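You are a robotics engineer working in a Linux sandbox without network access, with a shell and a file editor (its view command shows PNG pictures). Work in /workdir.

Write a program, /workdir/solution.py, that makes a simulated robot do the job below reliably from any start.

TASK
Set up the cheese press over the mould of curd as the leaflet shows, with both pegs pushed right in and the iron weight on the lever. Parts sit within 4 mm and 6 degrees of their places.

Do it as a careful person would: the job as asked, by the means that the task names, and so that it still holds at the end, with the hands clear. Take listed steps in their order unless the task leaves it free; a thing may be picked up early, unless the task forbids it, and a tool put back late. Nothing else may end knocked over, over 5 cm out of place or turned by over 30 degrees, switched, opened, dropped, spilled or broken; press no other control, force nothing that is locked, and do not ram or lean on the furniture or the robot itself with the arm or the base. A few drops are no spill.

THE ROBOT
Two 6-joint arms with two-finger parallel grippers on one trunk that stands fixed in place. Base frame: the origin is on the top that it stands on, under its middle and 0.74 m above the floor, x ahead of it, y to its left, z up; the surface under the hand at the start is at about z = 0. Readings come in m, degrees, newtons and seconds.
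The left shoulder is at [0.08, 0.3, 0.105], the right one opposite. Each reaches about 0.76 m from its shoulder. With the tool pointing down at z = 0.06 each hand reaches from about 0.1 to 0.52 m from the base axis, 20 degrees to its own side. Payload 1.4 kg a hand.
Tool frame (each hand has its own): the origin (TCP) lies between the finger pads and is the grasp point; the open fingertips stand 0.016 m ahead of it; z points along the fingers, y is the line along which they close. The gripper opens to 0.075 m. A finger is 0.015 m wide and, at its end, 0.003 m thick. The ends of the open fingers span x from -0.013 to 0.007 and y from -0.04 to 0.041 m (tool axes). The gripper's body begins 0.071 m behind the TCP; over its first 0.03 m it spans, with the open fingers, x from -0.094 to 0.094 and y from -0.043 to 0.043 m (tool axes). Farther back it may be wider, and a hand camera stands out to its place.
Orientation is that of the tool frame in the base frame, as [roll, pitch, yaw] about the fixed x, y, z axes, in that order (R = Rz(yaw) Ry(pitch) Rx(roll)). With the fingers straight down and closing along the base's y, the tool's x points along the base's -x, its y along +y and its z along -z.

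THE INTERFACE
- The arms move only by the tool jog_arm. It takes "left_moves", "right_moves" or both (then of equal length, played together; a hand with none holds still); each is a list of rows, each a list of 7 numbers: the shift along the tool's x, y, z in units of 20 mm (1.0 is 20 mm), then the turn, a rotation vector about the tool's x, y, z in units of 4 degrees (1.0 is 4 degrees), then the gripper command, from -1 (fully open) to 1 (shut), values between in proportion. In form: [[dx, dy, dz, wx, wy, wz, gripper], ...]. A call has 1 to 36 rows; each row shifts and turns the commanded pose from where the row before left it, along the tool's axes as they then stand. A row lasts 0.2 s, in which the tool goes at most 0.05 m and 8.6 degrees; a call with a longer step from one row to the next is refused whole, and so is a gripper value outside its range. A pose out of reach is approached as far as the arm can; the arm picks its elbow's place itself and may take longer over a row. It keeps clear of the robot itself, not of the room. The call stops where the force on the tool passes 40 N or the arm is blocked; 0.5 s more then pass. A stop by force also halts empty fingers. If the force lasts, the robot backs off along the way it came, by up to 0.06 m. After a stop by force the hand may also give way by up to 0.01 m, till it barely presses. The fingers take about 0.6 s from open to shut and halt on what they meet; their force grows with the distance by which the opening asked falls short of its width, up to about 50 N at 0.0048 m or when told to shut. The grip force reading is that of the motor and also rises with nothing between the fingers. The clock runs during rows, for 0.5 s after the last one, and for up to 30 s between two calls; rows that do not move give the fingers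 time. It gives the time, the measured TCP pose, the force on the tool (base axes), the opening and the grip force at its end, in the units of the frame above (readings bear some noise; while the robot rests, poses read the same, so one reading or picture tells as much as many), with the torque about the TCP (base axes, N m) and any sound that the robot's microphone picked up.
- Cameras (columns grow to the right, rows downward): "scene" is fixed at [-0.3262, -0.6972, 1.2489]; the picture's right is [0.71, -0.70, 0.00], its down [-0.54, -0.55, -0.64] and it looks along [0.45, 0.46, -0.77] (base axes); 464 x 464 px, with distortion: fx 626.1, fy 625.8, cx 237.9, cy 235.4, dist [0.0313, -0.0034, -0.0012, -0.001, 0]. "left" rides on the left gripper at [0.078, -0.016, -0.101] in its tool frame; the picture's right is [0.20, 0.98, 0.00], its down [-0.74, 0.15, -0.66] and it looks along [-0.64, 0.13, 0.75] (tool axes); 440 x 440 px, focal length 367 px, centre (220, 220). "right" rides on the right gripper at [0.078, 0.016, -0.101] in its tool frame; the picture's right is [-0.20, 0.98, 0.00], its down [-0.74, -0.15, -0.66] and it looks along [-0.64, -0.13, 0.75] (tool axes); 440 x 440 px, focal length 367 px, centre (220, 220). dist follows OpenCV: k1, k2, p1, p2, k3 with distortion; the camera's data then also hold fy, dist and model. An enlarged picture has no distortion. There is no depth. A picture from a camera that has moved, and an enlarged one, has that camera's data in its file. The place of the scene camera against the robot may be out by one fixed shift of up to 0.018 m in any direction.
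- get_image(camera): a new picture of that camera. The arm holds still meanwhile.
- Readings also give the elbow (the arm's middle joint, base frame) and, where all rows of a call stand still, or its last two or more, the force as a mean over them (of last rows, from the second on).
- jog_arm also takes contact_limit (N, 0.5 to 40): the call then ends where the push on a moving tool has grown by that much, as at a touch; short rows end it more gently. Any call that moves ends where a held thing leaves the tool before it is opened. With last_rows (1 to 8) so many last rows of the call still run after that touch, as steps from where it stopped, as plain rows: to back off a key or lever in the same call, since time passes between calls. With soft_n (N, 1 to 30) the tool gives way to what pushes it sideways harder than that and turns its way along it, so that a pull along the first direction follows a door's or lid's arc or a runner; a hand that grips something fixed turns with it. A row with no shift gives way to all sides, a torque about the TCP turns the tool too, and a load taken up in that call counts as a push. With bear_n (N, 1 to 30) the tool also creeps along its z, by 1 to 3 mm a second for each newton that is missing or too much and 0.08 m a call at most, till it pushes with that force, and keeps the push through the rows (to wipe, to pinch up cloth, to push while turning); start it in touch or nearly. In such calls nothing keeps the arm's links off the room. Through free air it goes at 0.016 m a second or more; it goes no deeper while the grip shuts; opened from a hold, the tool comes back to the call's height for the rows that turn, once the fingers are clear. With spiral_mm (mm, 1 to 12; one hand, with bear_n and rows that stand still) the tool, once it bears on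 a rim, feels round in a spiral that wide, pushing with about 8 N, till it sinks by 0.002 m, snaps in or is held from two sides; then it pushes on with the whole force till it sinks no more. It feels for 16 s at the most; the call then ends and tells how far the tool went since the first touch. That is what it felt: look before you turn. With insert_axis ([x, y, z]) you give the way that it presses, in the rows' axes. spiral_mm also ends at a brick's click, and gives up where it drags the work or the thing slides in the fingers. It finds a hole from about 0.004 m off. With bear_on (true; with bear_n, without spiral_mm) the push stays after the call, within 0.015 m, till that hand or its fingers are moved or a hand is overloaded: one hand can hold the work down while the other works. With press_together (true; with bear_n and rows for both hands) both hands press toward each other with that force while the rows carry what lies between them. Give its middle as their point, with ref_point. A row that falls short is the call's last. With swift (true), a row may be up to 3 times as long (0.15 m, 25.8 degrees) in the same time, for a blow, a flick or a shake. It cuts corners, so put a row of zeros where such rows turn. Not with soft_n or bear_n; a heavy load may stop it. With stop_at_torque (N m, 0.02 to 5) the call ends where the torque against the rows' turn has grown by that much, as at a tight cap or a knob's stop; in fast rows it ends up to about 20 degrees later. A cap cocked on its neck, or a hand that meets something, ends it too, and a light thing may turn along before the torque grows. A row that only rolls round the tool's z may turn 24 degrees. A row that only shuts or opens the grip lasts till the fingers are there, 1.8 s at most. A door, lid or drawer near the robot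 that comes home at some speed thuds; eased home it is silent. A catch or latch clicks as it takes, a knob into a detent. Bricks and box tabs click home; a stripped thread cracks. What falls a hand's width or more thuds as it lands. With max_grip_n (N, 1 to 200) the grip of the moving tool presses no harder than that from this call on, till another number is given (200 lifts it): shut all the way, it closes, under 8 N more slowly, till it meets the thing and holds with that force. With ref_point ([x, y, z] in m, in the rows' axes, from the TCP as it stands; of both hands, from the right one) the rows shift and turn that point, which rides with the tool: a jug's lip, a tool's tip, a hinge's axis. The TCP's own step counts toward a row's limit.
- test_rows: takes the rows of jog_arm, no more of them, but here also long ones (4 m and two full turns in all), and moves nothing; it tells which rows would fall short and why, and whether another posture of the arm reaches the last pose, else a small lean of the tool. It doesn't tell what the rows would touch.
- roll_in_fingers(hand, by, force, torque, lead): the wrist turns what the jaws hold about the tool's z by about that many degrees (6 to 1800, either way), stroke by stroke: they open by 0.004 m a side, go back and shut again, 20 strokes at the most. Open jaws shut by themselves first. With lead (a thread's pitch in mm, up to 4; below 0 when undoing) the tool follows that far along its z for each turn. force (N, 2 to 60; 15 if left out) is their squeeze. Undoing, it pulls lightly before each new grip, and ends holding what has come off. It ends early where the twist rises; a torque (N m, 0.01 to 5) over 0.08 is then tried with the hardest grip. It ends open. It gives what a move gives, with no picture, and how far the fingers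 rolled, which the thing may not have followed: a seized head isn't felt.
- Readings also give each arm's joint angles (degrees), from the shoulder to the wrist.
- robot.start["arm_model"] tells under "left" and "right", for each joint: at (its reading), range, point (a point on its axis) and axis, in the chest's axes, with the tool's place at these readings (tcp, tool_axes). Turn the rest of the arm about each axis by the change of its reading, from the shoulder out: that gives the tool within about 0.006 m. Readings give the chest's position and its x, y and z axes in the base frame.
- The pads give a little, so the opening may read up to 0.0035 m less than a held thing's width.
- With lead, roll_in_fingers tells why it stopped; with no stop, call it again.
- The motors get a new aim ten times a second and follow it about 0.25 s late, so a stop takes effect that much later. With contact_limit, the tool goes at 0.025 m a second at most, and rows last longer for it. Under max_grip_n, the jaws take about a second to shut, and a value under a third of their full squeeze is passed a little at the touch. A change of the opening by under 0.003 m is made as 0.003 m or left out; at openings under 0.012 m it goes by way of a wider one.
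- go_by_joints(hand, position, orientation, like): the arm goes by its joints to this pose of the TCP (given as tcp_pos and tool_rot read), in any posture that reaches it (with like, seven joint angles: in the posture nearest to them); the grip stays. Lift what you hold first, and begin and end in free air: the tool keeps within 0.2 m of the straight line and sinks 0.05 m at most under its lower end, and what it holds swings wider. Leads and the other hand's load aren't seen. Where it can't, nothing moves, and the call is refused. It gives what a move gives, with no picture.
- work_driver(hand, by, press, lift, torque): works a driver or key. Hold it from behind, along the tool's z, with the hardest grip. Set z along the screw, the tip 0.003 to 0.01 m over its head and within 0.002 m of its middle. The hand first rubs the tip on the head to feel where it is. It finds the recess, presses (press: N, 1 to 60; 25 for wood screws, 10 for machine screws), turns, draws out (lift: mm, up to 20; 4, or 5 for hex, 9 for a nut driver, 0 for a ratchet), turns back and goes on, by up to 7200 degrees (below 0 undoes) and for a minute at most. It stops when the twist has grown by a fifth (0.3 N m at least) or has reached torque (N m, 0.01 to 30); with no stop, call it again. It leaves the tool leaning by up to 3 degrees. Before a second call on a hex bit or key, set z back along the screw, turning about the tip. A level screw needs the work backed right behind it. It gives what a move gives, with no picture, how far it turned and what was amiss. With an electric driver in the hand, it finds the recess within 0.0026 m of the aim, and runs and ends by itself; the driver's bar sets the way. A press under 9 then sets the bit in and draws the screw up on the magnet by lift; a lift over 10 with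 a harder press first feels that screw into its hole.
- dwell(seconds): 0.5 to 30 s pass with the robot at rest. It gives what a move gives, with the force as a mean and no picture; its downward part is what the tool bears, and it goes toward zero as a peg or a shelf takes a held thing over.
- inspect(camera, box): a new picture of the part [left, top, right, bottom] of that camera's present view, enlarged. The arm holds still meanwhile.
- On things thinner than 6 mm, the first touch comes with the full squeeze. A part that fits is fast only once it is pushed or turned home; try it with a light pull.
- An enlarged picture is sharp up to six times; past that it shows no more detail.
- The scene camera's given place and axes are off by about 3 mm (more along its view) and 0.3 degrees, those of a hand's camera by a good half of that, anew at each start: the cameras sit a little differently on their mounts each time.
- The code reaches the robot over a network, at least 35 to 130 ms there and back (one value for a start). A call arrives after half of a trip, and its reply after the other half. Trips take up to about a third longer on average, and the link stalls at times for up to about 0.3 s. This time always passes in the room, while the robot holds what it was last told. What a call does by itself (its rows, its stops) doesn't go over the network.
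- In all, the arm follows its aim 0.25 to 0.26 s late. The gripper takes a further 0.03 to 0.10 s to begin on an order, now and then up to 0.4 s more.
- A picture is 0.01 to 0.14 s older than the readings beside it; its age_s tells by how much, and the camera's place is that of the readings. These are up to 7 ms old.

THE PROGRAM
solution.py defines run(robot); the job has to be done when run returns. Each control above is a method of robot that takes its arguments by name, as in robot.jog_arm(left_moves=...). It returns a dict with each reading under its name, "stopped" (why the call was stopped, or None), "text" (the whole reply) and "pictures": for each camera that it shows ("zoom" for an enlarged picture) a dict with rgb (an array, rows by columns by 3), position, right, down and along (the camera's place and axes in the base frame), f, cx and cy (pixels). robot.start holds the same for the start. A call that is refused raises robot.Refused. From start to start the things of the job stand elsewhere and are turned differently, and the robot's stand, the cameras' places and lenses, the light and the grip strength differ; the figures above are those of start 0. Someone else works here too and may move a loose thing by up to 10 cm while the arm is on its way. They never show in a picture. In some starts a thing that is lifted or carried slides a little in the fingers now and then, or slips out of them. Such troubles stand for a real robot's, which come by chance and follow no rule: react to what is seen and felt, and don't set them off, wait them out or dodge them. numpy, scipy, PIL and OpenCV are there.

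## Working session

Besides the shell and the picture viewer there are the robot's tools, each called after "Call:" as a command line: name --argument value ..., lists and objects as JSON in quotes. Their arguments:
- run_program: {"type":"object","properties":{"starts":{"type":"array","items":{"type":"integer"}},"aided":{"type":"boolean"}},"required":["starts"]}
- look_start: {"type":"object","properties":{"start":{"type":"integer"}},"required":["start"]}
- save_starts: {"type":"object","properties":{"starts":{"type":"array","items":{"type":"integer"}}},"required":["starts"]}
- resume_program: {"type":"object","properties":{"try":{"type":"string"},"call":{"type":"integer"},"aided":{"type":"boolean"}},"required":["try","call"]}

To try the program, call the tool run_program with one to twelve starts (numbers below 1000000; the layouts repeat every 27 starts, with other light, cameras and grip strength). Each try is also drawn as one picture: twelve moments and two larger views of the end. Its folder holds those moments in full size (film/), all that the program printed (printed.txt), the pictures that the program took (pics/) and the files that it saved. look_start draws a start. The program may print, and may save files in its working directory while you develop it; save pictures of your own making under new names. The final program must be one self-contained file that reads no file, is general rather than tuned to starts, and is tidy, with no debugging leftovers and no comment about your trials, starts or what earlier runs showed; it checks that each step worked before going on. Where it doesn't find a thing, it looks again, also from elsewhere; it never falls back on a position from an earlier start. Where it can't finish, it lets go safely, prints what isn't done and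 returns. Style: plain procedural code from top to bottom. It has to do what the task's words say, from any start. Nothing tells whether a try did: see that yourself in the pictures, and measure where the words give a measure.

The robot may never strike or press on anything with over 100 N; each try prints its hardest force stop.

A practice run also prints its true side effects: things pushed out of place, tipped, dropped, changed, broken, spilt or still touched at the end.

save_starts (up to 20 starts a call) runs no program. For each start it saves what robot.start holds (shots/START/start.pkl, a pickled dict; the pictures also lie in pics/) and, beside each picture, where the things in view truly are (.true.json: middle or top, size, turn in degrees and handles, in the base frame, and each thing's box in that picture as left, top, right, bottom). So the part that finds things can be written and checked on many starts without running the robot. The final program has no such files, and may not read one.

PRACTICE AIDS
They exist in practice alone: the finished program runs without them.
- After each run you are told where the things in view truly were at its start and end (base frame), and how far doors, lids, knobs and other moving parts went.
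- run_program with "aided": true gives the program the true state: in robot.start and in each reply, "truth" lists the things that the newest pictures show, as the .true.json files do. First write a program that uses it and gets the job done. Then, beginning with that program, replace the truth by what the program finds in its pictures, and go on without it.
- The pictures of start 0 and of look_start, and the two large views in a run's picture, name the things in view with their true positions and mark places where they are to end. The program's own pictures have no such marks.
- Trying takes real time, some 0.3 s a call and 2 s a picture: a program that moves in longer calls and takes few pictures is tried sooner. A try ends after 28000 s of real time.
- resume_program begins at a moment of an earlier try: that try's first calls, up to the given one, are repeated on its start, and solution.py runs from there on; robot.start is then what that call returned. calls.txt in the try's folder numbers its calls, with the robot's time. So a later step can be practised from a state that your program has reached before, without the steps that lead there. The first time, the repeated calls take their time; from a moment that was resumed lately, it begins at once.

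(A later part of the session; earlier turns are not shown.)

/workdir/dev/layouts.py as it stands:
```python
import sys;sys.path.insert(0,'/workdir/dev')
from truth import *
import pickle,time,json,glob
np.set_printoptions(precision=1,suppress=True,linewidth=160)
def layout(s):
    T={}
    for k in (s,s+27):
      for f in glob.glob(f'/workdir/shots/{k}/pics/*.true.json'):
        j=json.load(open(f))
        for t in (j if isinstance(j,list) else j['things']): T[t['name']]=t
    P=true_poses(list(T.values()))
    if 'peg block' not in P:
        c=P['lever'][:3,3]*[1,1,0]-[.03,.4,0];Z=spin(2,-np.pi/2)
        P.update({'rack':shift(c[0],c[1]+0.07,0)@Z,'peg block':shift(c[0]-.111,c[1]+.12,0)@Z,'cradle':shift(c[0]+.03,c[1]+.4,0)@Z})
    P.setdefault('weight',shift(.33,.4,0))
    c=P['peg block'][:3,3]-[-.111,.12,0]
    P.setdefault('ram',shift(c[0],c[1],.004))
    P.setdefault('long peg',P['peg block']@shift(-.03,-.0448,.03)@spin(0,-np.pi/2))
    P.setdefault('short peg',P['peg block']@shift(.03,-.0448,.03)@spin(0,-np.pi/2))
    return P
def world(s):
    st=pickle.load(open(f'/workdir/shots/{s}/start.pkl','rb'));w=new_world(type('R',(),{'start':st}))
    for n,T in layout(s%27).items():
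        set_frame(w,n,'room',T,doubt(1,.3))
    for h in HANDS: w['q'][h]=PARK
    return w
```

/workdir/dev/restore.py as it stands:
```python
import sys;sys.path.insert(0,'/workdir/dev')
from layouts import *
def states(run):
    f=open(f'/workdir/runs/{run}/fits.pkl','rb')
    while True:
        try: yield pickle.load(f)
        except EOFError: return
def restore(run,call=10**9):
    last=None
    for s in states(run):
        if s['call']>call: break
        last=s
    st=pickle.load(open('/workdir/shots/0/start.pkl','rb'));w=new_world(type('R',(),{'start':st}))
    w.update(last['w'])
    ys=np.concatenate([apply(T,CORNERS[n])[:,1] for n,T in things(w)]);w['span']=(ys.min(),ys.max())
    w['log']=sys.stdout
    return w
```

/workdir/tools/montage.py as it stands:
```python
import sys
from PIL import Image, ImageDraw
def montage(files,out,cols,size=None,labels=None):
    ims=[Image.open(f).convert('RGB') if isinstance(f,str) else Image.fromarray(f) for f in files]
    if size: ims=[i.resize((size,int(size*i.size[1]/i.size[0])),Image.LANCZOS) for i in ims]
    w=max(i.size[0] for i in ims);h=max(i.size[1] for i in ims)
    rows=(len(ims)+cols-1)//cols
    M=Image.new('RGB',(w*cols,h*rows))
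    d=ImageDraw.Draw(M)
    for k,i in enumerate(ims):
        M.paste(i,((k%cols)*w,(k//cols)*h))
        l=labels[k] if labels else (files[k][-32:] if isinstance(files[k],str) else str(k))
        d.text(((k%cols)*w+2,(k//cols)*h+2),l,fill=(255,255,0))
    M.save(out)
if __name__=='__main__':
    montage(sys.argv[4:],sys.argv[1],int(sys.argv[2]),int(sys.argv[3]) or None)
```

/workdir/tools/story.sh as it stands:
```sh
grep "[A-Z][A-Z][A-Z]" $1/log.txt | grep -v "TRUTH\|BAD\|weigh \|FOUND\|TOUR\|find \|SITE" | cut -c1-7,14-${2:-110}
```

```bash
cd /workdir; sh tools/story.sh runs/025_start9 120 | grep -a -v "shoving\|LEVEL" | sed -n '/rail/,$p' | head -90
```

```text
 850.5 ROUTE rail 0.49 0 0
 850.5 TAKE rail right [-25.9   0.   19. ] [ 0.3  0.  -0.9] 0
 885.4 HAND OVER rail right [293.6  39.9 345.2]
 898.4 TAKE rail left [-38.8 -11.    7.9] [ 0.3 -0.9 -0.2] 0
 903.0 ROUTE rail 0.57 0 0
 903.0 HAND OVER rail right [ 345.3 -130.1  415.4]
 914.6 TAKE rail left [-38.8 -11.    7.9] [ 0.2 -1.   0.1] 0
 920.3 ROUTE rail 0.56 0 0
 920.3 HAND OVER rail right [240.6 128.8 234.9]
 934.1 TAKE rail left [-38.8 -11.    7.9] [ 0.3 -0.8 -0.4] 2
 953.2 ROUTE rail 2.43 0 0
 953.2 PUT IN rail left [ 1.  -0.2  0. ] [ 84.4  29.4 113.5 -53.1 159.6 -90.9]
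 997.1 CAUGHT rail
1033.8 CAUGHT rail
1063.6 CAUGHT rail
1066.3 ROUTE rail 0.22 0 0
1066.3 HAND OVER rail left [229.2  -6.3 338.1]
1079.0 TAKE rail right [33.  11.5  7.9] [0.3 0.9 0.1] 0
1084.3 ROUTE rail 0.22 0 0
1084.3 HAND OVER rail left [460.1 -67.4 387.8]
1097.2 TAKE rail right [33.  11.5  7.9] [ 0.5  0.9 -0.1] 0
1102.2 ROUTE rail 0.22 0 0
1102.2 HAND OVER rail left [271.    0.4 310.8]
1115.0 TAKE rail right [33.  11.5  7.9] [0.4 0.9 0.3] 0
1122.2 ROUTE rail 0.21 0 0
1122.2 HAND OVER rail left [ 425.5 -159.2  325.4]
1139.5 TAKE rail right [33.  11.5  7.9] [0.4 0.9 0.2] 4
1146.0 ROUTE rail 0.19 0 0
1146.0 HAND OVER rail left [493.6 -84.6 392.4]
1157.8 TAKE rail right [33.  11.5  7.9] [ 0.6  0.8 -0. ] 0
1162.7 ROUTE rail 0.22 0 0
1162.7 HAND OVER rail left [409.5 110.6 289.9]
1176.9 TAKE rail right [33.  11.5  7.9] [-0.2  1.  -0.1] 0
1183.9 ROUTE rail 0.21 0 0
1183.9 HAND OVER rail left [239.5 114.6 342.3]
1197.4 TAKE rail right [33.  11.5  7.9] [-0.3  0.9  0.3] 4
1205.5 ROUTE rail 0.21 0 0
1205.5 HAND OVER rail left [267.8 -15.4 383.2]
1219.0 TAKE rail right [33.  11.5  7.9] [0.1 0.9 0.5] 4
1226.0 ROUTE rail 0.21 0 0
1226.0 HAND OVER rail left [228.8  22.4 332.6]
1245.0 TAKE rail right [33.  11.5  7.9] [-0.1  1.   0.2] 4
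1252.2 ROUTE rail 0.2 0 0
1252.2 HAND OVER rail left [365.7   9.1 385.7]
1266.3 TAKE rail right [33.  11.5  7.9] [ 0.1  1.  -0.1] 0
1272.0 ROUTE rail 0.22 0 0
1272.0 HAND OVER rail left [384.1  29.7 404.2]
1282.3 TAKE rail right [33.  11.5  7.9] [ 0.4  0.9 -0. ] 0
1287.6 ROUTE rail 0.22 0 0
1287.6 HAND OVER rail left [509.8  -2.6 371.7]
1298.8 TAKE rail right [33.  11.5  7.9] [0.1 1.  0.2] 0
1305.3 ROUTE rail 0.21 0 0
1305.3 HAND OVER rail left [ 415.3 -131.   295.8]
1318.2 TAKE rail right [33.  11.5  7.9] [0.6 0.8 0. ] 0
1324.4 ROUTE rail 0.22 0 0
1324.4 HAND OVER rail left [298.3 113.  422.5]
1338.1 TAKE rail right [33.  11.5  7.9] [-0.1  1.  -0.1] 0
1344.7 ROUTE rail 0.22 0 0
1344.7 HAND OVER rail left [287.3  41.9 371.4]
1360.0 TAKE rail right [33.  11.5  7.9] [-0.3  0.9  0.2] 4
1369.7 ROUTE rail 0.21 0 0
1369.7 HAND OVER rail left [528.3  12.8 357.7]
1387.7 TAKE rail right [33.  11.5  7.9] [ 0.4  0.9 -0. ] 0
1393.4 ROUTE rail 0.21 0 0
1393.4 HAND OVER rail left [416.1  51.9 354.6]
1406.3 TAKE rail right [33.  11.5  7.9] [ 0.2  1.  -0.1] 0
1427.9 ROUTE rail 0.95 0 0
1427.9 PUT IN rail right [ 1.   0.3 -0. ] [ 83.  -24.2 168.1 -54.4 158.  -84.8]
1500.3 CAUGHT rail
1548.7 CAUGHT rail
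1605.9 CAUGHT rail
1608.3 ROUTE rail 0.37 0 0
1608.3 HAND OVER rail right [ 291.1 -180.1  388.6]
1629.7 TAKE rail left [61.4 -0.   8.6] [ 0.7 -0.6  0.5] 2
1642.5 BLOCKED True
1645.9 ROUTE rail 0.39 0 0
1645.9 HAND OVER rail right [454.5 -25.3 205.5]
1662.8 TAKE rail left [61.4  0.   9. ] [ 0.3 -0.8 -0.6] 0
1674.9 EXAMINE long peg [-1.7  0.6] 1.13
1693.3 EXAMINE long peg [-1.5  0.5] 0.45
1693.3 EXAMINE long peg [-1.5  0.5] 0.45
1693.3 EXAMINE long peg [-1.5  0.5] 0.45
1693.3 EXAMINE plain post [0.3 0.4] 1.07
1710.8 EXAMINE plain post [0.6 0.2] 0.67
1710.8 EXAMINE plain post [0.6 0.2] 0.67
1710.8 EXAMINE plain post [0.6 0.2] 0.67
1710.8 EXAMINE drilled post [-0.2  0.9] 0.98
1715.2 EXAMINE drilled post [-0.   0.5] 0.4
1715.2 EXAMINE drilled post [-0.   0.5] 0.4
1715.2 EXAMINE drilled post [-0.   0.5] 0.4
```

```bash
cd /workdir; sh tools/story.sh runs/025_start5 120 | sed -n '/long peg/,$p' | head -60
```

```text
 576.8 ROUTE long peg 0.59 0.05 0.05
 576.8 TAKE long peg left [ -7.7  -7.7 -11.9] [ 0.2 -0.7 -0.7] 0
 650.3 ROUTE long peg 0.35 0.03 0
 650.3 TAKE long peg right [ -0.  -10.5 -16. ] [ 0.  0. -1.] 0
 705.9 ROUTE long peg 0.45 0 0
 705.9 TAKE long peg right [ -2.8 -10.5 -12.2] [-0.3 -0.2 -0.9] 0
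 736.6 SET DOWN long peg right [140.9 109.    8.7]
 736.6 ROUTE long peg 0.58 0 0.05
 736.6 SET DOWN long peg right [ 176.  -107.8    8.7]
 736.6 ROUTE long peg 0.66 0 0.05
 736.6 SET DOWN long peg right [ 182.2 -551.2    8.7]
 736.6 ROUTE long peg 0.7 0 0.05
 736.6 SET DOWN long peg right [ 196.2 -317.     8.7]
 736.6 ROUTE long peg 0.7 0 0
 736.6 SET DOWN long peg right [202.1 126.5   8.7]
 736.6 ROUTE long peg 0.57 0 0.05
 736.6 SET DOWN long peg right [157.4 -90.8   8.7]
 736.6 ROUTE long peg 0.66 0 0.05
 736.6 SET DOWN long peg right [ 198.5 -292.3    8.7]
 736.6 ROUTE long peg 0.62 0 0.05
 736.6 SET DOWN long peg right [ 234.1 -273.4    8.7]
 736.6 ROUTE long peg 0.68 0 0
 736.6 SET DOWN long peg right [127.   87.2   8.7]
 736.6 ROUTE long peg 0.69 0 0
 736.6 SET DOWN long peg right [219.5 158.9   8.7]
 736.6 ROUTE long peg 0.59 0 0.05
 736.6 SET DOWN long peg right [181.3 -58.8   8.7]
 736.6 ROUTE long peg 0.58 0 0.05
 736.6 SET DOWN long peg right [  86.7 -501.7    8.7]
 736.6 ROUTE long peg 0.6 0 0.05
 736.6 SET DOWN long peg right [ 195.3 -167.4    8.7]
 736.6 ROUTE long peg 0.5 0 0.05
 736.6 SET DOWN long peg right [ 229.4 -201.4    8.7]
 736.6 ROUTE long peg 0.71 0 0.05
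 736.6 SET DOWN long peg right [  90.1 -530.9    8.7]
 736.6 ROUTE long peg 0.65 0 0.05
 736.6 SET DOWN long peg right [ 200.9 -544.1    8.7]
 736.6 ROUTE long peg 0.57 0 0
 736.6 SET DOWN long peg right [205.4 -63.6   8.7]
 736.6 ROUTE long peg 0.6 0 0.05
 736.6 SET DOWN long peg right [ 137.8 -525.8    8.7]
 736.6 ROUTE long peg 0.56 0 0.05
 736.6 SET DOWN long peg right [187.4 -18.9   8.7]
 736.6 ROUTE long peg 0.63 0 0.05
 736.6 SET DOWN long peg right [  78.5 -528.7    8.7]
 736.6 ROUTE long peg 0.51 0 0.05
 736.6 SET DOWN long peg right [ 188.9 -331.5    8.7]
 736.6 ROUTE long peg 0.51 0 0.05
 736.6 SET DOWN long peg right [ 248.5 -216.5    8.7]
 736.6 SET DOWN long peg right [ 149.5 -158.5    8.7]
 736.6 SET DOWN long peg right [ 166.1 -257.     8.7]
 736.6 SET DOWN long peg right [160.7 -54.4   8.7]
 736.6 SET DOWN long peg right [119.7 -55.4   8.7]
 736.6 SET DOWN long peg right [ 221.4 -329.7   18.7]
 736.6 SET DOWN long peg right [ 176.3 -397.3   18.7]
 736.6 SET DOWN long peg right [ 252.9 -213.5   18.7]
 736.6 SET DOWN long peg right [ 217.2 -375.3   18.7]
 736.6 SET DOWN long peg right [ 232.3 -275.7   38.7]
 736.6 SET DOWN long peg right [ 215.5 -296.    38.7]
 736.6 SET DOWN long peg right [ 253.9 -196.2   38.7]
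```

```bash
cd /workdir; grep -a -n "" runs/025_start5/log.txt | sed -n '/705.9.*TAKE long/,$p' | head -42 | cut -c1-170
```

```text
1120: 705.9   307 TAKE long peg right [ -2.8 -10.5 -12.2] [-0.3 -0.2 -0.9] 0
1121: 705.9   307 path right 0.04 2
1122: 723.6   307 arrived right [-0.  -0.  -0.2  0.2  0.2  0.3]
1123: 723.6   307    fit 519 right base q0.49 s2.9 n261 
1124: 723.6   307    fit 519 right rail q0.60 s2.6 n1098 
1125: 723.6   307    fit 519 right peg block q0.71 s3.0 n288 
1126: 723.6   307    fit 519 right long peg q0.62 s2.8 n373 
1127: 723.6   307    fit 520 right long peg q0.74 s1.8 n771 
1128: 726.0   307    fit 522 right long peg q0.72 s0.9 n564 
1129: 726.0   307 at grasp [-0.7  2.3  0.9  0.2  0.3 -0.6] [ 0.3 -0.6  0.7]
1130: 727.8   307 at grasp [-0.1 -0.1  0.4 -0.  -0.3 -0. ] [-0.2 -0.8 -0.3]
1131: 729.8   307 closed 16.6 57.1
1132: 734.6   307 lift [-6.  -0.4 -1.5 -0.1 -2.   0.1] [-6.  -1.3 -7.9] 16.6
1133: 736.6   307 lift [-32.8  -0.3 -10.2   0.2  -7.    1. ] [ -9.1  -1.8 -10.3] 16.7
1134: 736.6   307    fit 531 right long peg q0.78 s3.0 n390 
1135: 736.6   307    fit 532 scene long peg q0.84 s3.6 n156 
1136: 736.6   307 SET DOWN long peg right [140.9 109.    8.7]
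1137: 736.6   312 path right 0.04 None
1138: 736.6   317 path right 0.02 None
1139: 736.6   321 path right 0.02 None
1140: 736.6   325 path right 0.01 None
1141: 736.6   330 path right 0.04 None
1142: 736.6   335 path right 0.02 None
1143: 736.6   339 path right 0.02 None
1144: 736.6   344 path right 0.01 None
1145: 736.6   345    fit 533 scene drilled post q0.70 s0.3 n217 
1146: 736.6   345    fit 533 scene plain post q0.61 s0.6 n144 
1147: 736.6   345    fit 533 scene rack q0.82 s0.1 n453 
1148: 736.6   345    fit 533 scene rail q0.81 s0.2 n576 
1149: 736.6   345    fit 533 scene peg block q0.83 s0.4 n193 
1150: 736.6   345    fit 533 scene weight q0.89 s0.6 n97 
1151: 736.6   345    fit 533 scene ram q0.63 s0.4 n103 
1152: 736.6   351 ROUTE long peg 0.58 0 0.05
1153: 736.6   351 SET DOWN long peg right [ 176.  -107.8    8.7]
1154: 736.6   356 path right 0.04 None
1155: 736.6   360 path right 0.02 None
1156: 736.6   364 path right 0.02 None
1157: 736.6   369 path right 0.01 None
1158: 736.6   373 path right 0.04 None
1159: 736.6   377 path right 0.02 None
1160: 736.6   382 path right 0.02 None
1161: 736.6   386 path right 0.01 None
```

```bash
cd /workdir; cat src/p3_paths.py
```

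```text
# ---------------------------------------------------------------- keeping clear

def row_of_balls(a, b, count):
    return np.linspace(a, b, count) * MM


FINGER_BALLS = np.array([(0, 1.5, 12, 4), (2, 3, 2, 5), (-9, 3, 1, 5), (1, 4, -10, 6),
                         (-12, 4, -11, 7), (-23, 4, -13, 6), (-1, 6, -24, 8), (-18, 6, -25, 9),
                         (-36, 6, -27, 8), (-4, 10, -42, 12), (-28, 10, -42, 12),
                         (-52, 10, -44, 12), (-4, 11, -60, 13), (-30, 11, -60, 13),
                         (-58, 11, -58, 13), (-82, 11, -58, 14)]) * MM
LINK_BALLS = {1: row_of_balls((0, 0, 40, 45), (0, 0, 264, 50), 6),
              2: row_of_balls((-55, 0, 10, 45), (-60, 0, 245, 42), 7),
              3: np.array([(-40, 0, 35, 42), (-62, 0, 74, 40), (0, 0, 45, 38)]) * MM}
TRUNK_BALLS = np.vstack([row_of_balls((0, 0, 30, 60), (-150, 0, 520, 40), 9),
                         row_of_balls((-150, 0, 580, 40), (-100, 0, 800, 80), 4)])
WALL, TALLEST, BORDER = 0.73, 0.25, 0.22
LEVERS = np.array([0.5, 0.5, 0.4, 0.3, 0.25, 0.15])


def hand_balls(hand, opening):
    """Balls (x, y, z, radius) that fill the gripper, in the tool's frame; fingers first."""
    finger = FINGER_BALLS + [0, opening / 2, 0, 0]
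    body = [(x, y, -70, 15) for x in (-80, -56, -32, -8) for y in (-30, 0, 30)]
    camera = [(85, -17 * SIDE[hand], -109, 20), (-84, 0, -92, 16)]
    return np.vstack([np.stack([finger, finger * [1, -1, 1, 1]], 1).reshape(-1, 4),
                      np.array(body + camera) * MM,
                      row_of_balls((-44, 0, -95, 32), (-44, 0, -170, 34), 4),
                      row_of_balls((0, -6 * SIDE[hand], -112, 10),
                                   (60, -14 * SIDE[hand], -112, 10), 4)])


def closing_balls(hand, opening, width):
    """The open gripper, and the ends of its fingers when they have closed."""
    return np.vstack([hand_balls(hand, opening), hand_balls(hand, width)[:18]])


# The nearer to the fingertips, the less room a ball of the hand needs at a grasp.
NIMBLE = np.repeat([4.0, 2.0, 1.0, 4.0, 2.0], [6, 12, 36, 6, 12])


def part_balls(name):
    balls = []
    for solid in SHAPES[name]:
        half = solid["half"]
        radius = np.clip(half.min(), 0.004, 0.018 if solid["round"] else 0.012)
        grid = np.array(list(itertools.product(*[
            np.linspace(-h, h, int(np.ceil(h / radius / 0.9)) + 1)
            for h in np.maximum(half - radius, 0)])))
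        if solid["round"] and half[0] > radius:
            reach = np.maximum(np.hypot(grid[:, 0], grid[:, 1]), half[0] - radius)
            grid[:, :2] *= ((half[0] - radius) / reach)[:, None]
        balls.append(np.c_[grid + solid["middle"], np.full(len(grid), radius)])
    return np.vstack(balls)


def placed(frames, balls):
    centres = balls[..., :3] @ np.swapaxes(frames[..., :3, :3], -1, -2) + frames[..., None, :3, 3]
    return np.concatenate([centres, np.broadcast_to(balls[..., 3:], centres[..., :1].shape)], -1)


def arm_balls(frames):
    return np.concatenate([placed(frames[k], LINK_BALLS[k]) for k in LINK_BALLS], -2)


def stand_balls(hand):
    y = 300 * SIDE[hand]
    return np.vstack([row_of_balls((60, y - 66, 15, 58), (60, y + 66, 15, 58), 5),
                      row_of_balls((64, y, 60, 55), (69, y, 105, 60), 2)])


def obstacles(things):
    """Boxes and upright cylinders round the solids of the (name, pose) pairs."""
    solids = [(solid, T) for name, T in things for solid in OUTLINES[name]]
    frames = [inverse(T @ solid["frame"])[:3] for solid, T in solids]
    return frames, [solid["half"] for solid, _ in solids], [solid["round"] for solid, _ in solids]


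def room_to_things(balls, boxes, nimble=1.0):
    """The least distance from each set of balls to the obstacles, up to 0.1 m."""
    least = np.full(len(balls), 0.1)
    low = (balls[..., :3] - balls[..., 3:]).min(1)
    high = (balls[..., :3] + balls[..., 3:]).max(1)
    for frame, half, is_round in zip(*boxes):
        middle, extent = -frame[:, :3].T @ frame[:, 3], abs(frame[:, :3].T) @ half
        apart = np.maximum(low - middle - extent, middle - extent - high).max(1)
        near = apart < np.minimum(least, 0.06)
        if near.any():
            p = abs(balls[near, :, :3] @ frame[:, :3].T + frame[:, 3])
            if is_round:
                p[..., 0], p[..., 1] = np.hypot(p[..., 0], p[..., 1]), 0
            p = np.maximum(p - half, 0)
            distance = np.sqrt(np.einsum("ijk,ijk->ij", p, p)) - balls[near, :, 3]
            least[near] = np.minimum(least[near], (distance * nimble).min(1))
    return least


def room_between(a, b):
    """The least distance between two sets of balls."""
    square = ((a[..., :3] ** 2).sum(-1)[..., None] + (b[..., :3] ** 2).sum(-1)[..., None, :]
              - 2 * a[..., :3] @ np.swapaxes(b[..., :3], -1, -2))
    return (np.sqrt(abs(square)) - a[..., 3:] - b[..., None, :, 3]).min((-1, -2))


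def body_balls(w, hand, q):
    """The balls of an arm, its hand and what it holds."""
    T, frames = arm_pose(w, hand, q)
    return np.concatenate([arm_balls(frames), placed(T, laden_balls(w, hand))], -2)


def laden_balls(w, hand):
    balls, name = hand_balls(hand, w["opening"][hand]), w["held"][hand]
    if name and w["frames"][name][0] == hand:
        return np.vstack([balls, placed(w["frames"][name][1], part_balls(name))])
    return balls


def space_for(w, hand, *but, alone=False):
    """What a hand has to keep clear of; alone leaves out the other arm."""
    other = OTHER[hand]
    robot = [TRUNK_BALLS, stand_balls(other)]
    if not alone:
        robot.append(body_balls(w, other, w["q"][other]))
    return {"w": w, "hand": hand, "balls": laden_balls(w, hand), "robot": np.vstack(robot),
            "boxes": obstacles(things(w, w["held"][hand], *but)), "nimble": 1.0}


def room(space, q):
    """The free distance round the arm, its hand and its load, for many postures."""
    w, hand = space["w"], space["hand"]
    T, frames = arm_pose(w, hand, np.nan_to_num(q))
    arm, tool = arm_balls(frames), placed(T @ w["frames"][hand][1], space["balls"])
    robot = np.minimum.reduce([room_between(tool, space["robot"]) - 0.005,
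                               room_between(arm[:, 2:], space["robot"]) - 0.005,
                               room_between(tool, stand_balls(hand)),
                               room_between(tool, arm[:, :9])])
    floor = ((tool[..., 2] - tool[..., 3]) * space["nimble"]).min(1)
    wall = WALL - (tool[..., 0] + tool[..., 3]).max(1)
    inside = np.minimum(tool[..., 1] - w["span"][0], w["span"][1] - tool[..., 1]) + BORDER
    wall = np.minimum(wall, (np.maximum(inside, tool[..., 2] - TALLEST) - tool[..., 3]).min(1))
    floor = np.minimum(floor, (arm[:, 6:, 2] - arm[:, 6:, 3]).min(1)) - w["floor"]
    return np.minimum.reduce([room_to_things(tool, space["boxes"], space["nimble"]), robot, floor,
                              wall, room_to_things(arm, space["boxes"]) - 0.005])


def fine_steps(a, b, step):
    count = int(np.linalg.norm((b - a) * LEVERS) / step) + 2
    return np.linspace(a, b, count)


def find_path(space, start, goal, wanted, upright=None):
    """A list of postures from start to goal that keeps clear, or None."""
    hand, rng = space["hand"], space["w"]["rng"]
    ends = np.array([start, goal])
    at_ends = room(space, ends)

    def passable(a, b):
        q = fine_steps(a, b, 0.018)
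        away = np.linalg.norm((q[:, None] - ends) * LEVERS, axis=2)
        need = np.minimum(wanted, (at_ends - 0.002 + 0.2 * away).min(1))
        T = tool_pose(hand, q)
        good = abs(np.nan_to_num(joints_for(hand, T), nan=9) - q).max(1) < 0.01
        if upright is not None:
            good &= (T[:, :3, :3] @ upright)[:, 2] > np.cos(20 * DEG)
        return good.all() and (room(space, q) >= need).all()

    def length(*postures):
        q = np.vstack([np.linspace(a, b, 8) for a, b in zip(postures, postures[1:])])
        return np.linalg.norm(np.diff(np.c_[tool_pose(hand, q)[:, :3, 3], 0.3 * q * LEVERS], axis=0), axis=1).sum()

    def sample(attempt):
        if attempt % 4 == 3 and upright is None:
            return rng.uniform(LOW, HIGH) * [0.7, 0.8, 1, 1, 1, 1]
        tree = trees[rng.integers(2)]
        q = tree[rng.integers(len(tree))][0]
        toward = ends[rng.integers(2)] - q
        q = q + rng.uniform() ** 2 * toward + rng.normal(0, 0.25 * rng.uniform(), 6)
        T = moved(tool_pose(hand, q), rng.uniform(0, 0.15) * UP)
        if upright is not None:
            T[:3, :3] = Rotation.from_rotvec(np.cross(T[:3, :3] @ upright, UP)).as_matrix() @ T[:3, :3]
        higher = joints_for(hand, T)
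        return q if np.isnan(higher).any() else higher

    path = [start, goal] if passable(start, goal) else None
    trees = [[(start, None)], [(goal, None)]]
    for attempt in range(0 if path else 400):
        q = np.clip(sample(attempt), LOW + 0.06, HIGH - 0.06)
        if room(space, q[None])[0] < wanted / 2:
            continue
        joined = []
        for tree in trees:
            nodes = np.array([node for node, _ in tree])
            for k in np.argsort(np.linalg.norm((nodes - q) * LEVERS, axis=1))[:2]:
                if passable(nodes[k], q):
                    tree.append((q, tree[k]))
                    joined.append(tree[-1])
                    break
        if len(joined) == 2:
            halves = [[], []]
            for half, node in zip(halves, joined):
                while node:
                    half.append(node[0])
                    node = node[1]
            path = halves[0][::-1] + halves[1][1:]
            break
    for _ in range(12 if path and len(path) > 2 else 0):
        i, j = sorted(rng.choice(len(path), 2, replace=False))
        if j > i + 1 and passable(path[i], path[j]):
            path = path[:i + 1] + path[j:]
    for _ in range(20 * (len(path) - 2) if path and space["w"]["held"][hand] else 0):
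        k = rng.integers(1, len(path) - 1)
        straight = path[k - 1] + rng.uniform() * (path[k + 1] - path[k - 1])
        q = path[k] + rng.uniform(0, 0.7, 6) * (straight - path[k])
        if length(path[k - 1], q, path[k + 1]) < length(*path[k - 1:k + 2]) and (
                passable(path[k - 1], q) and passable(q, path[k + 1])):
            path[k] = q
    return path
```

```bash
cd /workdir; sed -n '1060,1119p' runs/025_start5/log.txt | grep -a -v "fit 5.. scene \(rack\|rail\|weight\|ram\|plain\|drilled\)" | cut -c1-150; python3 tools/montage.py v/a.png 3 400 runs/025_start5/fits/0520.png runs/025_start5/fits/0522.png runs/025_start5/fits/0531.png runs/025_start5/fits/0532.png
```

```text
 628.1   269    fit 467 left base q0.68 s1.4 n367 
 628.1   270    fit 467 left rail q0.77 s1.3 n576 
 628.1   270    fit 467 left peg block q0.80 s0.6 n415 
 628.1   270    fit 467 left long peg q0.82 s0.5 n100 
 628.1   270    fit 467 left short peg q0.86 s0.6 n79 
 628.1   270    fit 468 left long peg q0.84 s0.6 n282 
 630.7   270    fit 470 left long peg q0.79 s0.7 n157 
 630.7   270 at grasp [-0.1 -0.2 -0.4 -0.   0.3 -0.2] [ 0.6 -1.6 -0.9]
 635.0   270 at grasp [-1.9 -1.1  1.6  0.3 -0.2  0.1] [ 0.1 -0.2  0.3]
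 637.0   270 closed 16.6 57.2
 641.9   270 lift [ 0.1  1.2  0.2 -0.5  0.2  0.1] [-3.1  5.4  2.2] 16.6
 644.3   270 lift [ 0.1  0.4 -0.4 -0.   0.1  0.1] [-2.2  4.2  2.5] 16.6
 644.3   270    fit 483 left long peg q0.61 s2.3 n540 
 644.3   270    fit 484 scene long peg q0.73 s2.3 n189 
 650.3   270    fit 488 left peg block q0.86 s2.0 n541 
 650.3   270    fit 488 left long peg q0.67 s2.1 n795 
 650.3   270    fit 489 scene peg block q0.81 s1.1 n1098 
 650.3   270    fit 489 scene long peg q0.74 s1.2 n438 
 650.3   271    fit 490 scene base q0.51 s0.5 n237 
 650.3   271    fit 490 scene lever q0.75 s0.2 n229 
 650.3   271    fit BAD 490 scene cradle q0.32 s1.8 n93 
 650.3   271    fit 490 scene rack q0.82 s0.1 n453 
 650.3   271    fit 490 scene rail q0.82 s0.2 n577 
 650.3   271    fit 490 scene peg block q0.82 s0.5 n265 
 650.3   271    fit 490 scene long peg q0.71 s1.1 n73 
 650.3   271    fit 490 scene ram q0.58 s0.5 n103 
 650.3   290 ROUTE long peg 0.35 0.03 0
 650.3   290 TAKE long peg right [ -0.  -10.5 -16. ] [ 0.  0. -1.] 0
 650.3   291 path left 0.04 4
 682.9   291 arrived left [-0.9 -0.1 -0.9  0.9 -1.2 -0.4]
 682.9   291 path right 0.04 2
 686.4   291 arrived right [-0.2  0.1 -0.2  0.3 -0.3 -0.4]
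 686.4   291    fit 496 right base q0.45 s1.0 n408 
 686.4   291    fit 496 right rack q0.76 s1.1 n220 
 686.4   291    fit 496 right rail q0.72 s0.9 n663 
 686.4   291    fit 496 right peg block q0.77 s0.9 n510 
 686.4   291    fit 496 right long peg q0.62 s1.1 n273 
 686.4   291    fit 496 right short peg q0.73 s0.9 n153 
 686.4   291    fit 497 right long peg q0.72 s1.0 n672 
 688.8   291    fit 499 right long peg q0.66 s0.8 n400 
 688.8   291 at grasp [-1.2 -0.3  0.3  0.1 -0.1 -0.5] [-0.1  0.2 -2. ]
 691.3   291 at grasp [-0.5 -0.2  0.4 -0.1 -0.3 -0.3] [-0.2  0.5 -2.3]
 693.5   291 closed 16.6 57.0
 698.3   291 lift [ 2.7 -0.2 -1.6  0.3  0.4 -0.2] [-2.2  0.1 -2.9] 16.6
 699.9   291 lift [-0.5 -0.4 -0.6  0.1 -0.1 -0.3] [-1.8  0.5 -2.1] 16.6
 699.9   291    fit 509 right long peg q0.79 s0.4 n435 
 699.9   291    fit 510 scene long peg q0.86 s1.2 n84 
 705.9   291    fit 514 right peg block q0.82 s1.1 n588 
 705.9   291    fit 514 right long peg q0.76 s1.4 n783 
 705.9   292    fit 515 scene peg block q0.85 s0.8 n594 
 705.9   292    fit 515 scene long peg q0.81 s1.4 n570 
 705.9   292    fit 516 scene peg block q0.84 s0.4 n211 
 705.9   292    fit 516 scene long peg q0.75 s0.9 n94 
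 705.9   307 ROUTE long peg 0.45 0 0
```

View /workdir/v/a.png

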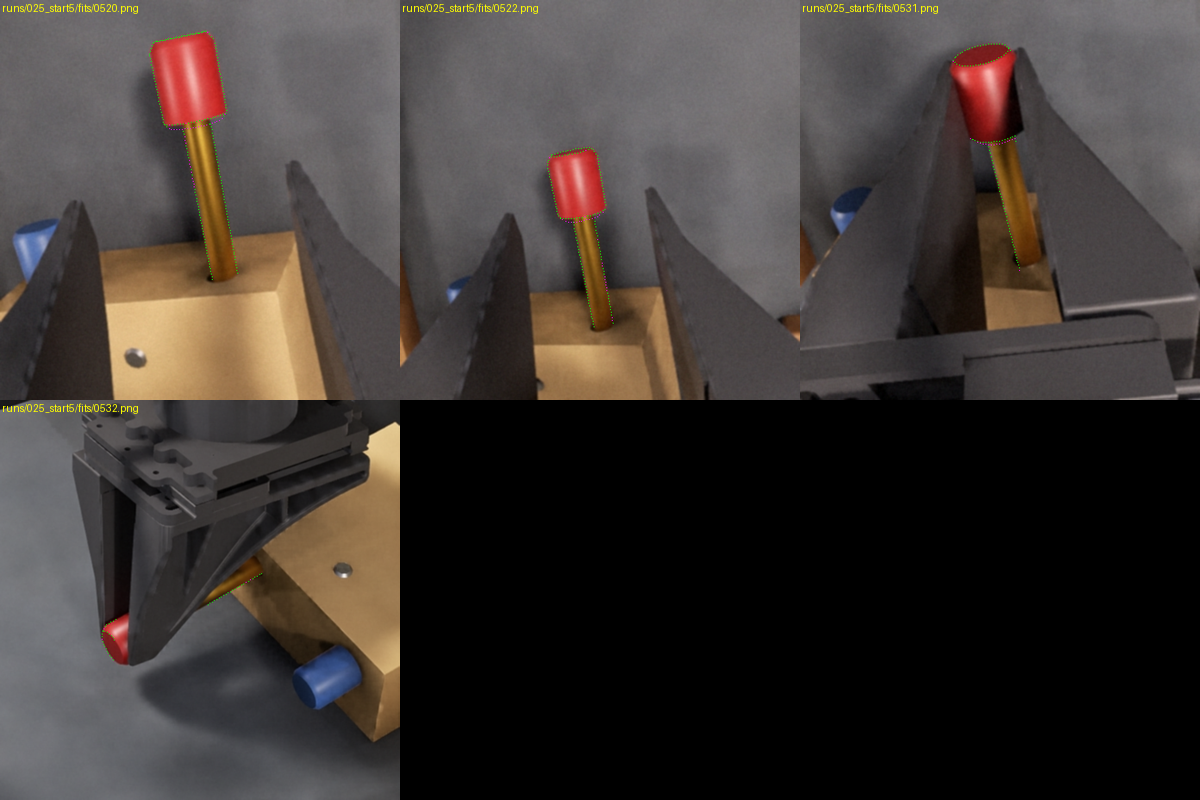

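```bash
cd /workdir; awk '$1>=898 && $1<=953.3' runs/025_start9/log.txt | grep -a -v "fit [0-9]* \(scene\|left\|right\) \(base\|lever\|cradle\|rack\|peg block\|weight\|ram\|short\|long\|mould\|dish\|follower\)" | cut -c1-140 | head -60
```

```text
 898.4   298 arrived right [-0.4  0.1  0.3 -0.6 -0.5 -0.1]
 898.4   298    fit BAD 623 scene rail q0.15 s0.9 n1236 
 898.4   298 TAKE rail left [-38.8 -11.    7.9] [ 0.3 -0.9 -0.2] 0
 898.4   298 path left 0.04 2
 903.0   298 arrived left [ 0.6  0.4 -0.2 -0.2  0.5  0. ]
 903.0   298    fit BAD 626 left rail q0.30 s1.3 n837 
 903.0   299    fit BAD 627 left rail q0.23 s1.3 n1254 
 903.0   299    fit BAD 628 scene rail q0.20 s0.7 n1110 
 903.0   299    fit 629 scene drilled post q0.70 s0.4 n187 
 903.0   299    fit 629 scene rail q0.40 s0.4 n280 
 903.0   301 ROUTE rail 0.57 0 0
 903.0   301 HAND OVER rail right [ 345.3 -130.1  415.4]
 903.0   301 path left 0.04 2
 909.7   301 arrived left [-0.7 -0.4  0.1  0.3 -0.6 -0.1]
 909.7   301 path right 0.04 2
 913.8   301 arrived right [-0.9  0.6 -0.  -0.  -0.7  0.4]
 914.6   301    fit BAD 635 scene rail q0.14 s0.6 n1740 
 914.6   301 TAKE rail left [-38.8 -11.    7.9] [ 0.2 -1.   0.1] 0
 914.6   301 path left 0.04 2
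 920.3   301 arrived left [-0.   0.5 -0.1 -0.2 -0.2 -0.3]
 920.3   301    fit BAD 638 left rail q0.20 s1.8 n819 
 920.3   301    fit BAD 639 left rail q0.22 s2.9 n1296 
 920.3   302    fit BAD 640 scene rail q0.16 s0.6 n1758 
 920.3   302    fit 641 scene drilled post q0.67 s0.4 n315 
 920.3   302    fit 641 scene plain post q0.59 s0.6 n148 
 920.3   302    fit 641 scene rail q0.44 s1.7 n358 
 920.3   304 ROUTE rail 0.56 0 0
 920.3   304 HAND OVER rail right [240.6 128.8 234.9]
 920.3   304 path left 0.04 2
 928.8   304 arrived left [ 0.3 -0.1 -0.3  0.9  0.3  0.3]
 928.8   304 path right 0.04 2
 933.3   304 arrived right [ 0.6 -0.3  0.6  0.3  0.4  0.2]
 934.1   304    fit BAD 647 scene rail q0.19 s1.7 n1308 
 934.1   304 TAKE rail left [-38.8 -11.    7.9] [ 0.3 -0.8 -0.4] 2
 934.1   304 path left 0.04 2
 938.4   304 arrived left [ 0.1  0.3  0.2 -0.9 -0.3  0.5]
 938.4   304    fit 650 left drilled post q0.76 s1.5 n261 
 938.4   304    fit 650 left plain post q0.48 s0.5 n127 
 938.4   304    fit 650 left rail q0.41 s1.7 n681 
 938.4   304    fit 651 left rail q0.37 s0.4 n1120 
 941.7   305    fit 654 left rail q0.44 s0.6 n999 
 941.7   305 at grasp [-0.8 -0.2  0.4  0.3  0.3  0. ] [ 1.5 -0.8 -0.4]
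 944.5   305 at grasp [-0.   0.7  0.  -0.2 -0.1 -0.1] [ 1.5 -1.8 -1. ]
 946.5   305 closed 15.4 52.1
 953.2   305    fit 662 scene drilled post q0.71 s0.3 n156 
 953.2   305    fit 662 scene plain post q0.59 s0.4 n276 
 953.2   305    fit 662 scene rail q0.49 s0.8 n211 
 953.2   306 ROUTE rail 2.43 0 0
 953.2   306 PUT IN rail left [ 1.  -0.2  0. ] [ 84.4  29.4 113.5 -53.1 159.6 -90.9]
 953.2   306 path right 0.04 4
```

```bash
cd /workdir; awk '$1>=953.3 && $1<=1036' runs/025_start9/log.txt | grep -a -v "fit \(BAD \)*[0-9]* \(scene\|left\|right\) \(base\|lever\|cradle\|rack\|peg block\|weight\|ram\|short\|long\|mould\|dish\|follower\)" | cut -c1-140 | head -90
```

```text
 961.8   306 arrived right [ 0.3  1.3 -0.7 -0.5  0.7 -0.5]
 961.8   306 path left 0.04 3
 972.4   306 arrived left [-0.3  0.5 -0.3 -0.6  0.2 -0.4]
 972.4   306    fit 668 scene drilled post q0.75 s0.5 n154 
 972.4   307    fit BAD 668 scene rail q0.32 s1.5 n417 
 972.4   307    fit 669 left drilled post q0.88 s2.0 n762 
 972.4   307    fit BAD 669 left rail q0.20 s2.4 n858 
 972.4   307    fit 670 left plain post q0.85 s1.2 n390 
 972.4   307    fit 670 left rail q0.59 s1.4 n270 
 972.4   307    fit 671 scene drilled post q0.71 s0.8 n679 
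 972.4   307    fit BAD 671 scene rail q0.16 s1.6 n1674 
 972.4   307    fit 672 scene plain post q0.66 s0.6 n189 
 972.4   308    fit BAD 672 scene rail q0.25 s3.2 n1710 
 975.6   308 line up rail [101.3   1.1] 3.74
 975.6   308 watch right ['plain post', 'rail'] 0 3.74 []
 979.4   308 line up rail [93.4  0.7] 3.79
 979.4   308 watch right ['plain post', 'rail'] 0 3.79 []
 982.4   308 line up rail [95.1  0.4] 3.81
 982.4   308 watch right ['plain post', 'rail'] 0 3.81 []
 986.0   308 line up rail [95.   0.6] 3.82
 986.0   308 watch right ['plain post', 'rail'] 0 3.82 []
 989.7   309 line up rail [94.5  0.4] 3.84
 989.7   309 drive [94.5  0.4] -0.8 [0.6 0.2 0.8] 0.1
 990.9   309 drive [91.6  0.8] 0.4 [ 1.  -0.2 -0.4] 0.5
 991.9   309 drive [87.9  1.1] 0.5 [ 0.9 -0.2 -0.5] 0.3
 993.1   309 drive [86.3  0.3] 0.1 [ 0.5  0.3 -0.1] 1.4
 994.2   309 drive [86.   0.2] 1.6 [ 0.4  0.3 -1.6] 1.4
 995.2   309 drive [85.9  0.5] 2.6 [ 0.5  0.3 -2.6] 1.3
 996.1   309 drive [86.2  0.5] 4.4 [ 0.7  0.2 -4.4] 0.8
 997.1   309 drive [85.4  0.3] 5.2 [ 0.5  0.5 -5.2] 1.6
 997.1   309 CAUGHT rail
 999.7   309    fit 702 left drilled post q0.85 s1.2 n1179 
 999.7   309    fit BAD 702 left rail q0.34 s3.4 n708 
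 999.7   309    fit 703 left plain post q0.85 s0.7 n243 
 999.7   309    fit 703 left rail q0.63 s0.8 n276 
 999.7   309    fit 704 scene drilled post q0.69 s0.5 n886 
 999.7   309    fit BAD 704 scene rail q0.18 s3.2 n1746 
 999.7   310    fit BAD 705 scene plain post q0.28 s0.8 n238 
 999.7   310    fit BAD 705 scene rail q0.31 s2.1 n1624 slid 3
1002.3   310 line up rail [96.6  0.7] 3.84
1002.3   310 watch right ['plain post', 'rail'] 0 3.84 []
1005.9   310 line up rail [95.2  0.5] 3.9
1005.9   310 watch right ['plain post', 'rail'] 0 3.9 []
1009.7   310 line up rail [97.9  0.4] 3.94
1009.7   310 watch right ['plain post', 'rail'] 0 3.94 []
1013.4   310 line up rail [94.5  0.4] 3.95
1013.4   310 watch right ['plain post', 'rail'] 0 3.95 []
1014.7   311 line up rail [94.5  0.3] 3.95
1014.7   311 drive [94.5  0.3] 0.4 [ 0.7  0.  -0.4] 0.1
1015.9   311 drive [90.8  0.3] 0.8 [ 0.6  0.1 -0.8] 0.5
1017.1   311 drive [86.5  0.6] -0.2 [0.5 0.1 0.2] 1.1
1018.3   311 drive [85.2  0.7] 0.8 [ 0.4  0.1 -0.8] 1.4
1019.3   311 drive [85.   0.7] 1.9 [ 0.5  0.  -2. ] 1.6
1020.5   311 drive [85.8  0.4] 4.2 [ 0.6  0.2 -4.2] 0.9
1021.5   311 drive [85.3  1.9] 2.9 [ 0.5  0.1 -2.9] 1.6
1022.7   311 drive [85.8  1.4] 0.2 [ 0.3 -0.1 -0.2] 1.0
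1023.7   311 drive [85.7  0.5] 1.8 [ 0.5  0.  -1.8] 1.2
1024.7   311 drive [85.5  0.3] 3.8 [ 0.4  0.2 -3.8] 1.2
1025.7   311 drive [85.1  1. ] 3.2 [ 0.4  0.3 -3.2] 1.6
1026.9   311 drive [86.4  0.9] 1.9 [ 0.6  0.  -1.9] 0.6
1027.9   311 drive [86.1  0.9] 2.6 [ 0.4  0.1 -2.6] 0.6
1028.9   311 drive [85.6  0.7] 3.2 [ 0.4  0.2 -3.2] 0.8
1029.8   311 drive [85.5  0.3] 4.1 [ 0.5  0.  -4.1] 0.9
1030.8   311 drive [85.2  0.2] 4.0 [ 0.1  0.2 -4. ] 0.9
1031.8   311 drive [84.9  1.6] 3.3 [ 0.4  0.2 -3.3] 0.8
1032.8   311 drive [85.4  0.9] 4.5 [ 0.3  0.2 -4.5] 0.8
1033.8   311 drive [83.9  1.5] 5.4 [ 0.1  0.4 -5.4] 2.2
1033.8   311 CAUGHT rail
```

```bash
cd /workdir; F=runs/025_start9/fits; python3 tools/montage.py v/a.png 3 440 $F/0623.png $F/0627.png $F/0635.png $F/0669.png $F/0671.png $F/0672.png
```

```text
(no output)
```

View /workdir/v/a.png

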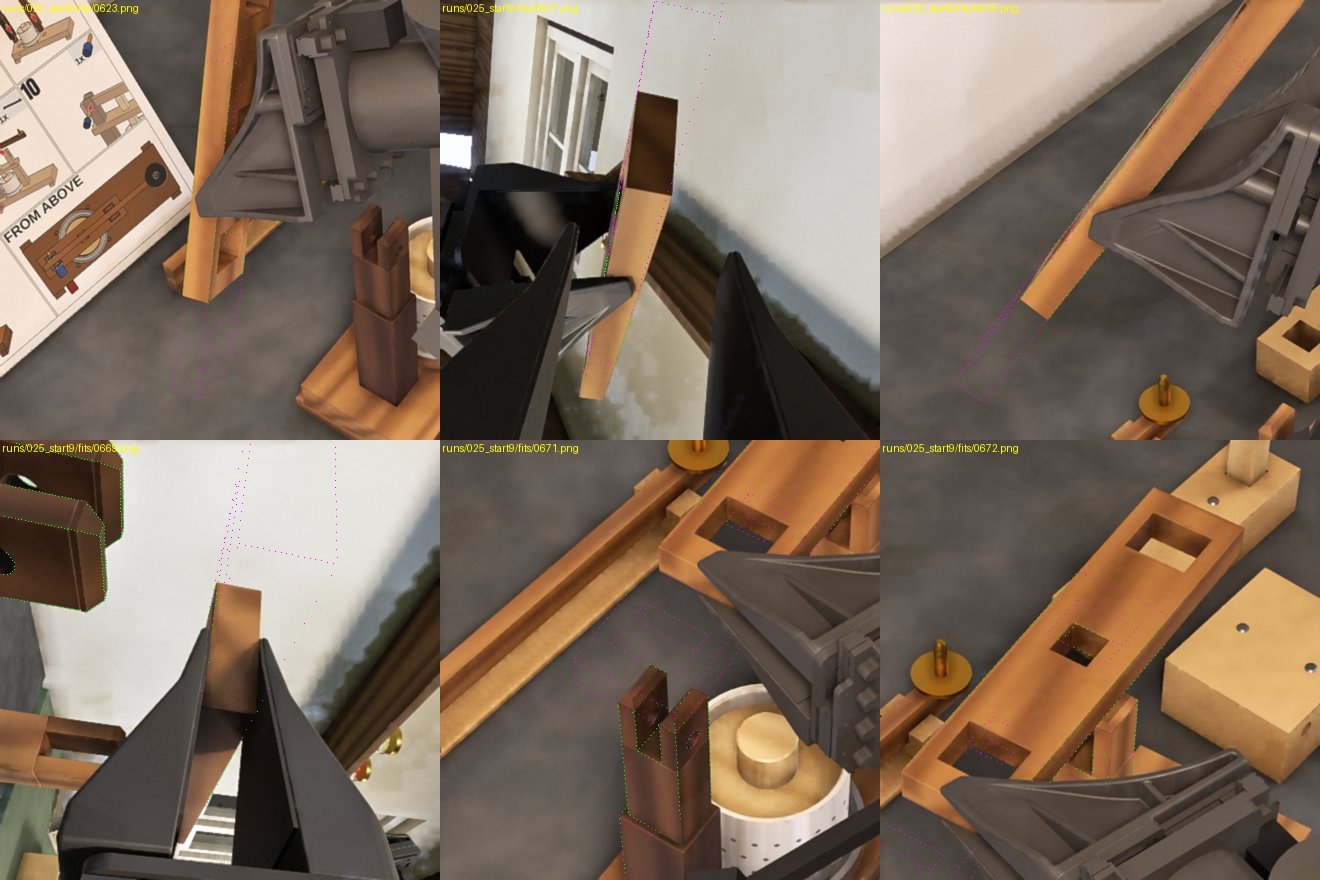

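```bash
cd /workdir; grep -a "rail" runs/025_start9/log.txt | awk '$1<=898' | cut -c1-120 | tail -32; F=runs/025_start9/fits; python3 - <<'EOF'
import sys;sys.path.insert(0,'/workdir/dev')
from restore import *
for s in states('025_start9'):
    if s['name']=='rail' and s['call']<625 and s['w']['frames']['rail'][0]=='room':
        last=s
        if s['call']>500: print(s['call'],s['w']['frames']['rail'][1][:3,3]*1000)
EOF
```

```text
  29.3    39 TOUR ['base', 'mould', 'leaflet', 'drilled post', 'plain post', 'peg block', 'rack', 'lever', 'rail', 'dish
  51.4    42    weigh 38 left rail 0.73 = q0.83 e0.88 t1.00 n69 ok 8mm 0d s0.3
  51.4    42 confirm left rail 0.73 0.7 2.1 faith 0.47 0.02
 145.0    63 FOUND rail 0.47 ok 6mm 0d
 177.1   212    fit 139 scene rail q0.69 s0.4 n256 
 269.2   217    fit 191 scene rail q0.66 s0.4 n301 
 340.4   225    fit 245 scene rail q0.70 s0.3 n274 
 345.6   227    fit 248 scene rail q0.69 s0.2 n273 
 377.9   231    fit 287 scene rail q0.73 s0.6 n73 
 377.9   231    fit 288 scene rail q0.71 s0.6 n73 
 404.1   233    fit 306 scene rail q0.68 s0.2 n268 
 414.4   234    fit 310 scene rail q0.68 s0.2 n268 
 457.2   242    fit 346 scene rail q0.72 s0.4 n196 
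 457.2   243    fit 347 scene rail q0.71 s0.4 n196 
 487.2   245    fit 369 scene rail q0.63 s0.5 n87 
 506.1   249    fit 377 left rail q0.70 s0.8 n222 
 600.5   261    fit 450 scene rail q0.66 s0.2 n268 
 659.9   267    fit 480 left rail q0.60 s1.3 n184 
 726.0   279    fit 515 right rail q0.80 s1.4 n499 
 739.6   280    fit 527 scene rail q0.66 s0.4 n93 
 765.3   285    fit 532 scene rail q0.71 s0.3 n214 
 809.4   291    fit 573 scene rail q0.68 s0.4 n199 
 850.5   293    fit 600 scene rail q0.68 s0.5 n174 
 850.5   294    fit 601 scene rail q0.70 s0.4 n174 
 850.5   296 ROUTE rail 0.49 0 0
 850.5   296 TAKE rail right [-25.9   0.   19. ] [ 0.3  0.  -0.9] 0
 872.9   297    fit 606 right rail q0.78 s2.2 n1236 
 872.9   297    fit 607 right rail q0.78 s0.9 n1876 
 875.9   297    fit BAD 610 right rail q0.44 s2.5 n1894 slid 3
 885.4   297    fit BAD 618 right rail q0.44 s0.7 n1116 slid 10
 885.4   298    fit BAD 619 scene rail q0.31 s2.0 n882 slid 10
 885.4   298 HAND OVER rail right [293.6  39.9 345.2]
515 [ 265.3 -596.1   -0.4]
527 [ 265.2 -596.1   -0.5]
532 [ 265.2 -596.1   -0.5]
573 [ 265.2 -596.2   -0.5]
600 [ 265.2 -596.2   -0.5]
601 [ 265.3 -596.2   -0.5]
606 [ 265.3 -596.2   -0.5]
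607 [ 265.3 -596.3   -0.6]
610 [ 265.3 -596.3   -0.6]
```

```bash
cd /workdir; F=runs/025_start9/fits; python3 tools/montage.py v/a.png 4 400 $F/0607.png $F/0610.png $F/0618.png $F/0619.png; awk '$1>=872 && $1<=886' runs/025_start9/log.txt | cut -c1-140
```

```text
 872.9   297 arrived right [ 0.5  0.6 -1.2  0.1  0.3  0.5]
 872.9   297    fit 606 right rail q0.78 s2.2 n1236 
 872.9   297    fit 606 right short peg q0.77 s0.9 n87 
 872.9   297    fit 607 right rail q0.78 s0.9 n1876 
 875.9   297    fit BAD 610 right rail q0.44 s2.5 n1894 slid 3
 875.9   297 at grasp [ 0.8 -0.   0.2 -0.3 -0.  -0. ] [ 2.5 -0.5 -5. ]
 878.5   297 at grasp [-0.4 -0.3  0.7  0.1 -0.   0.1] [ 1.9 -0.5 -4.2]
 880.5   297 closed 47.6 51.7
 883.6   297 lift [ 0.5  0.2 -1.1 -0.1  0.  -0.1] [-0.2  0.3  0.3] 47.6
 885.4   297 lift [ 0.2 -0.3 -0.4 -0.  -0.   0. ] [-0.3  0.2  0.8] 47.6
 885.4   297    fit BAD 618 right rail q0.44 s0.7 n1116 slid 10
 885.4   298    fit BAD 619 scene rail q0.31 s2.0 n882 slid 10
 885.4   298 HAND OVER rail right [293.6  39.9 345.2]
 885.4   298 path right 0.04 3
```

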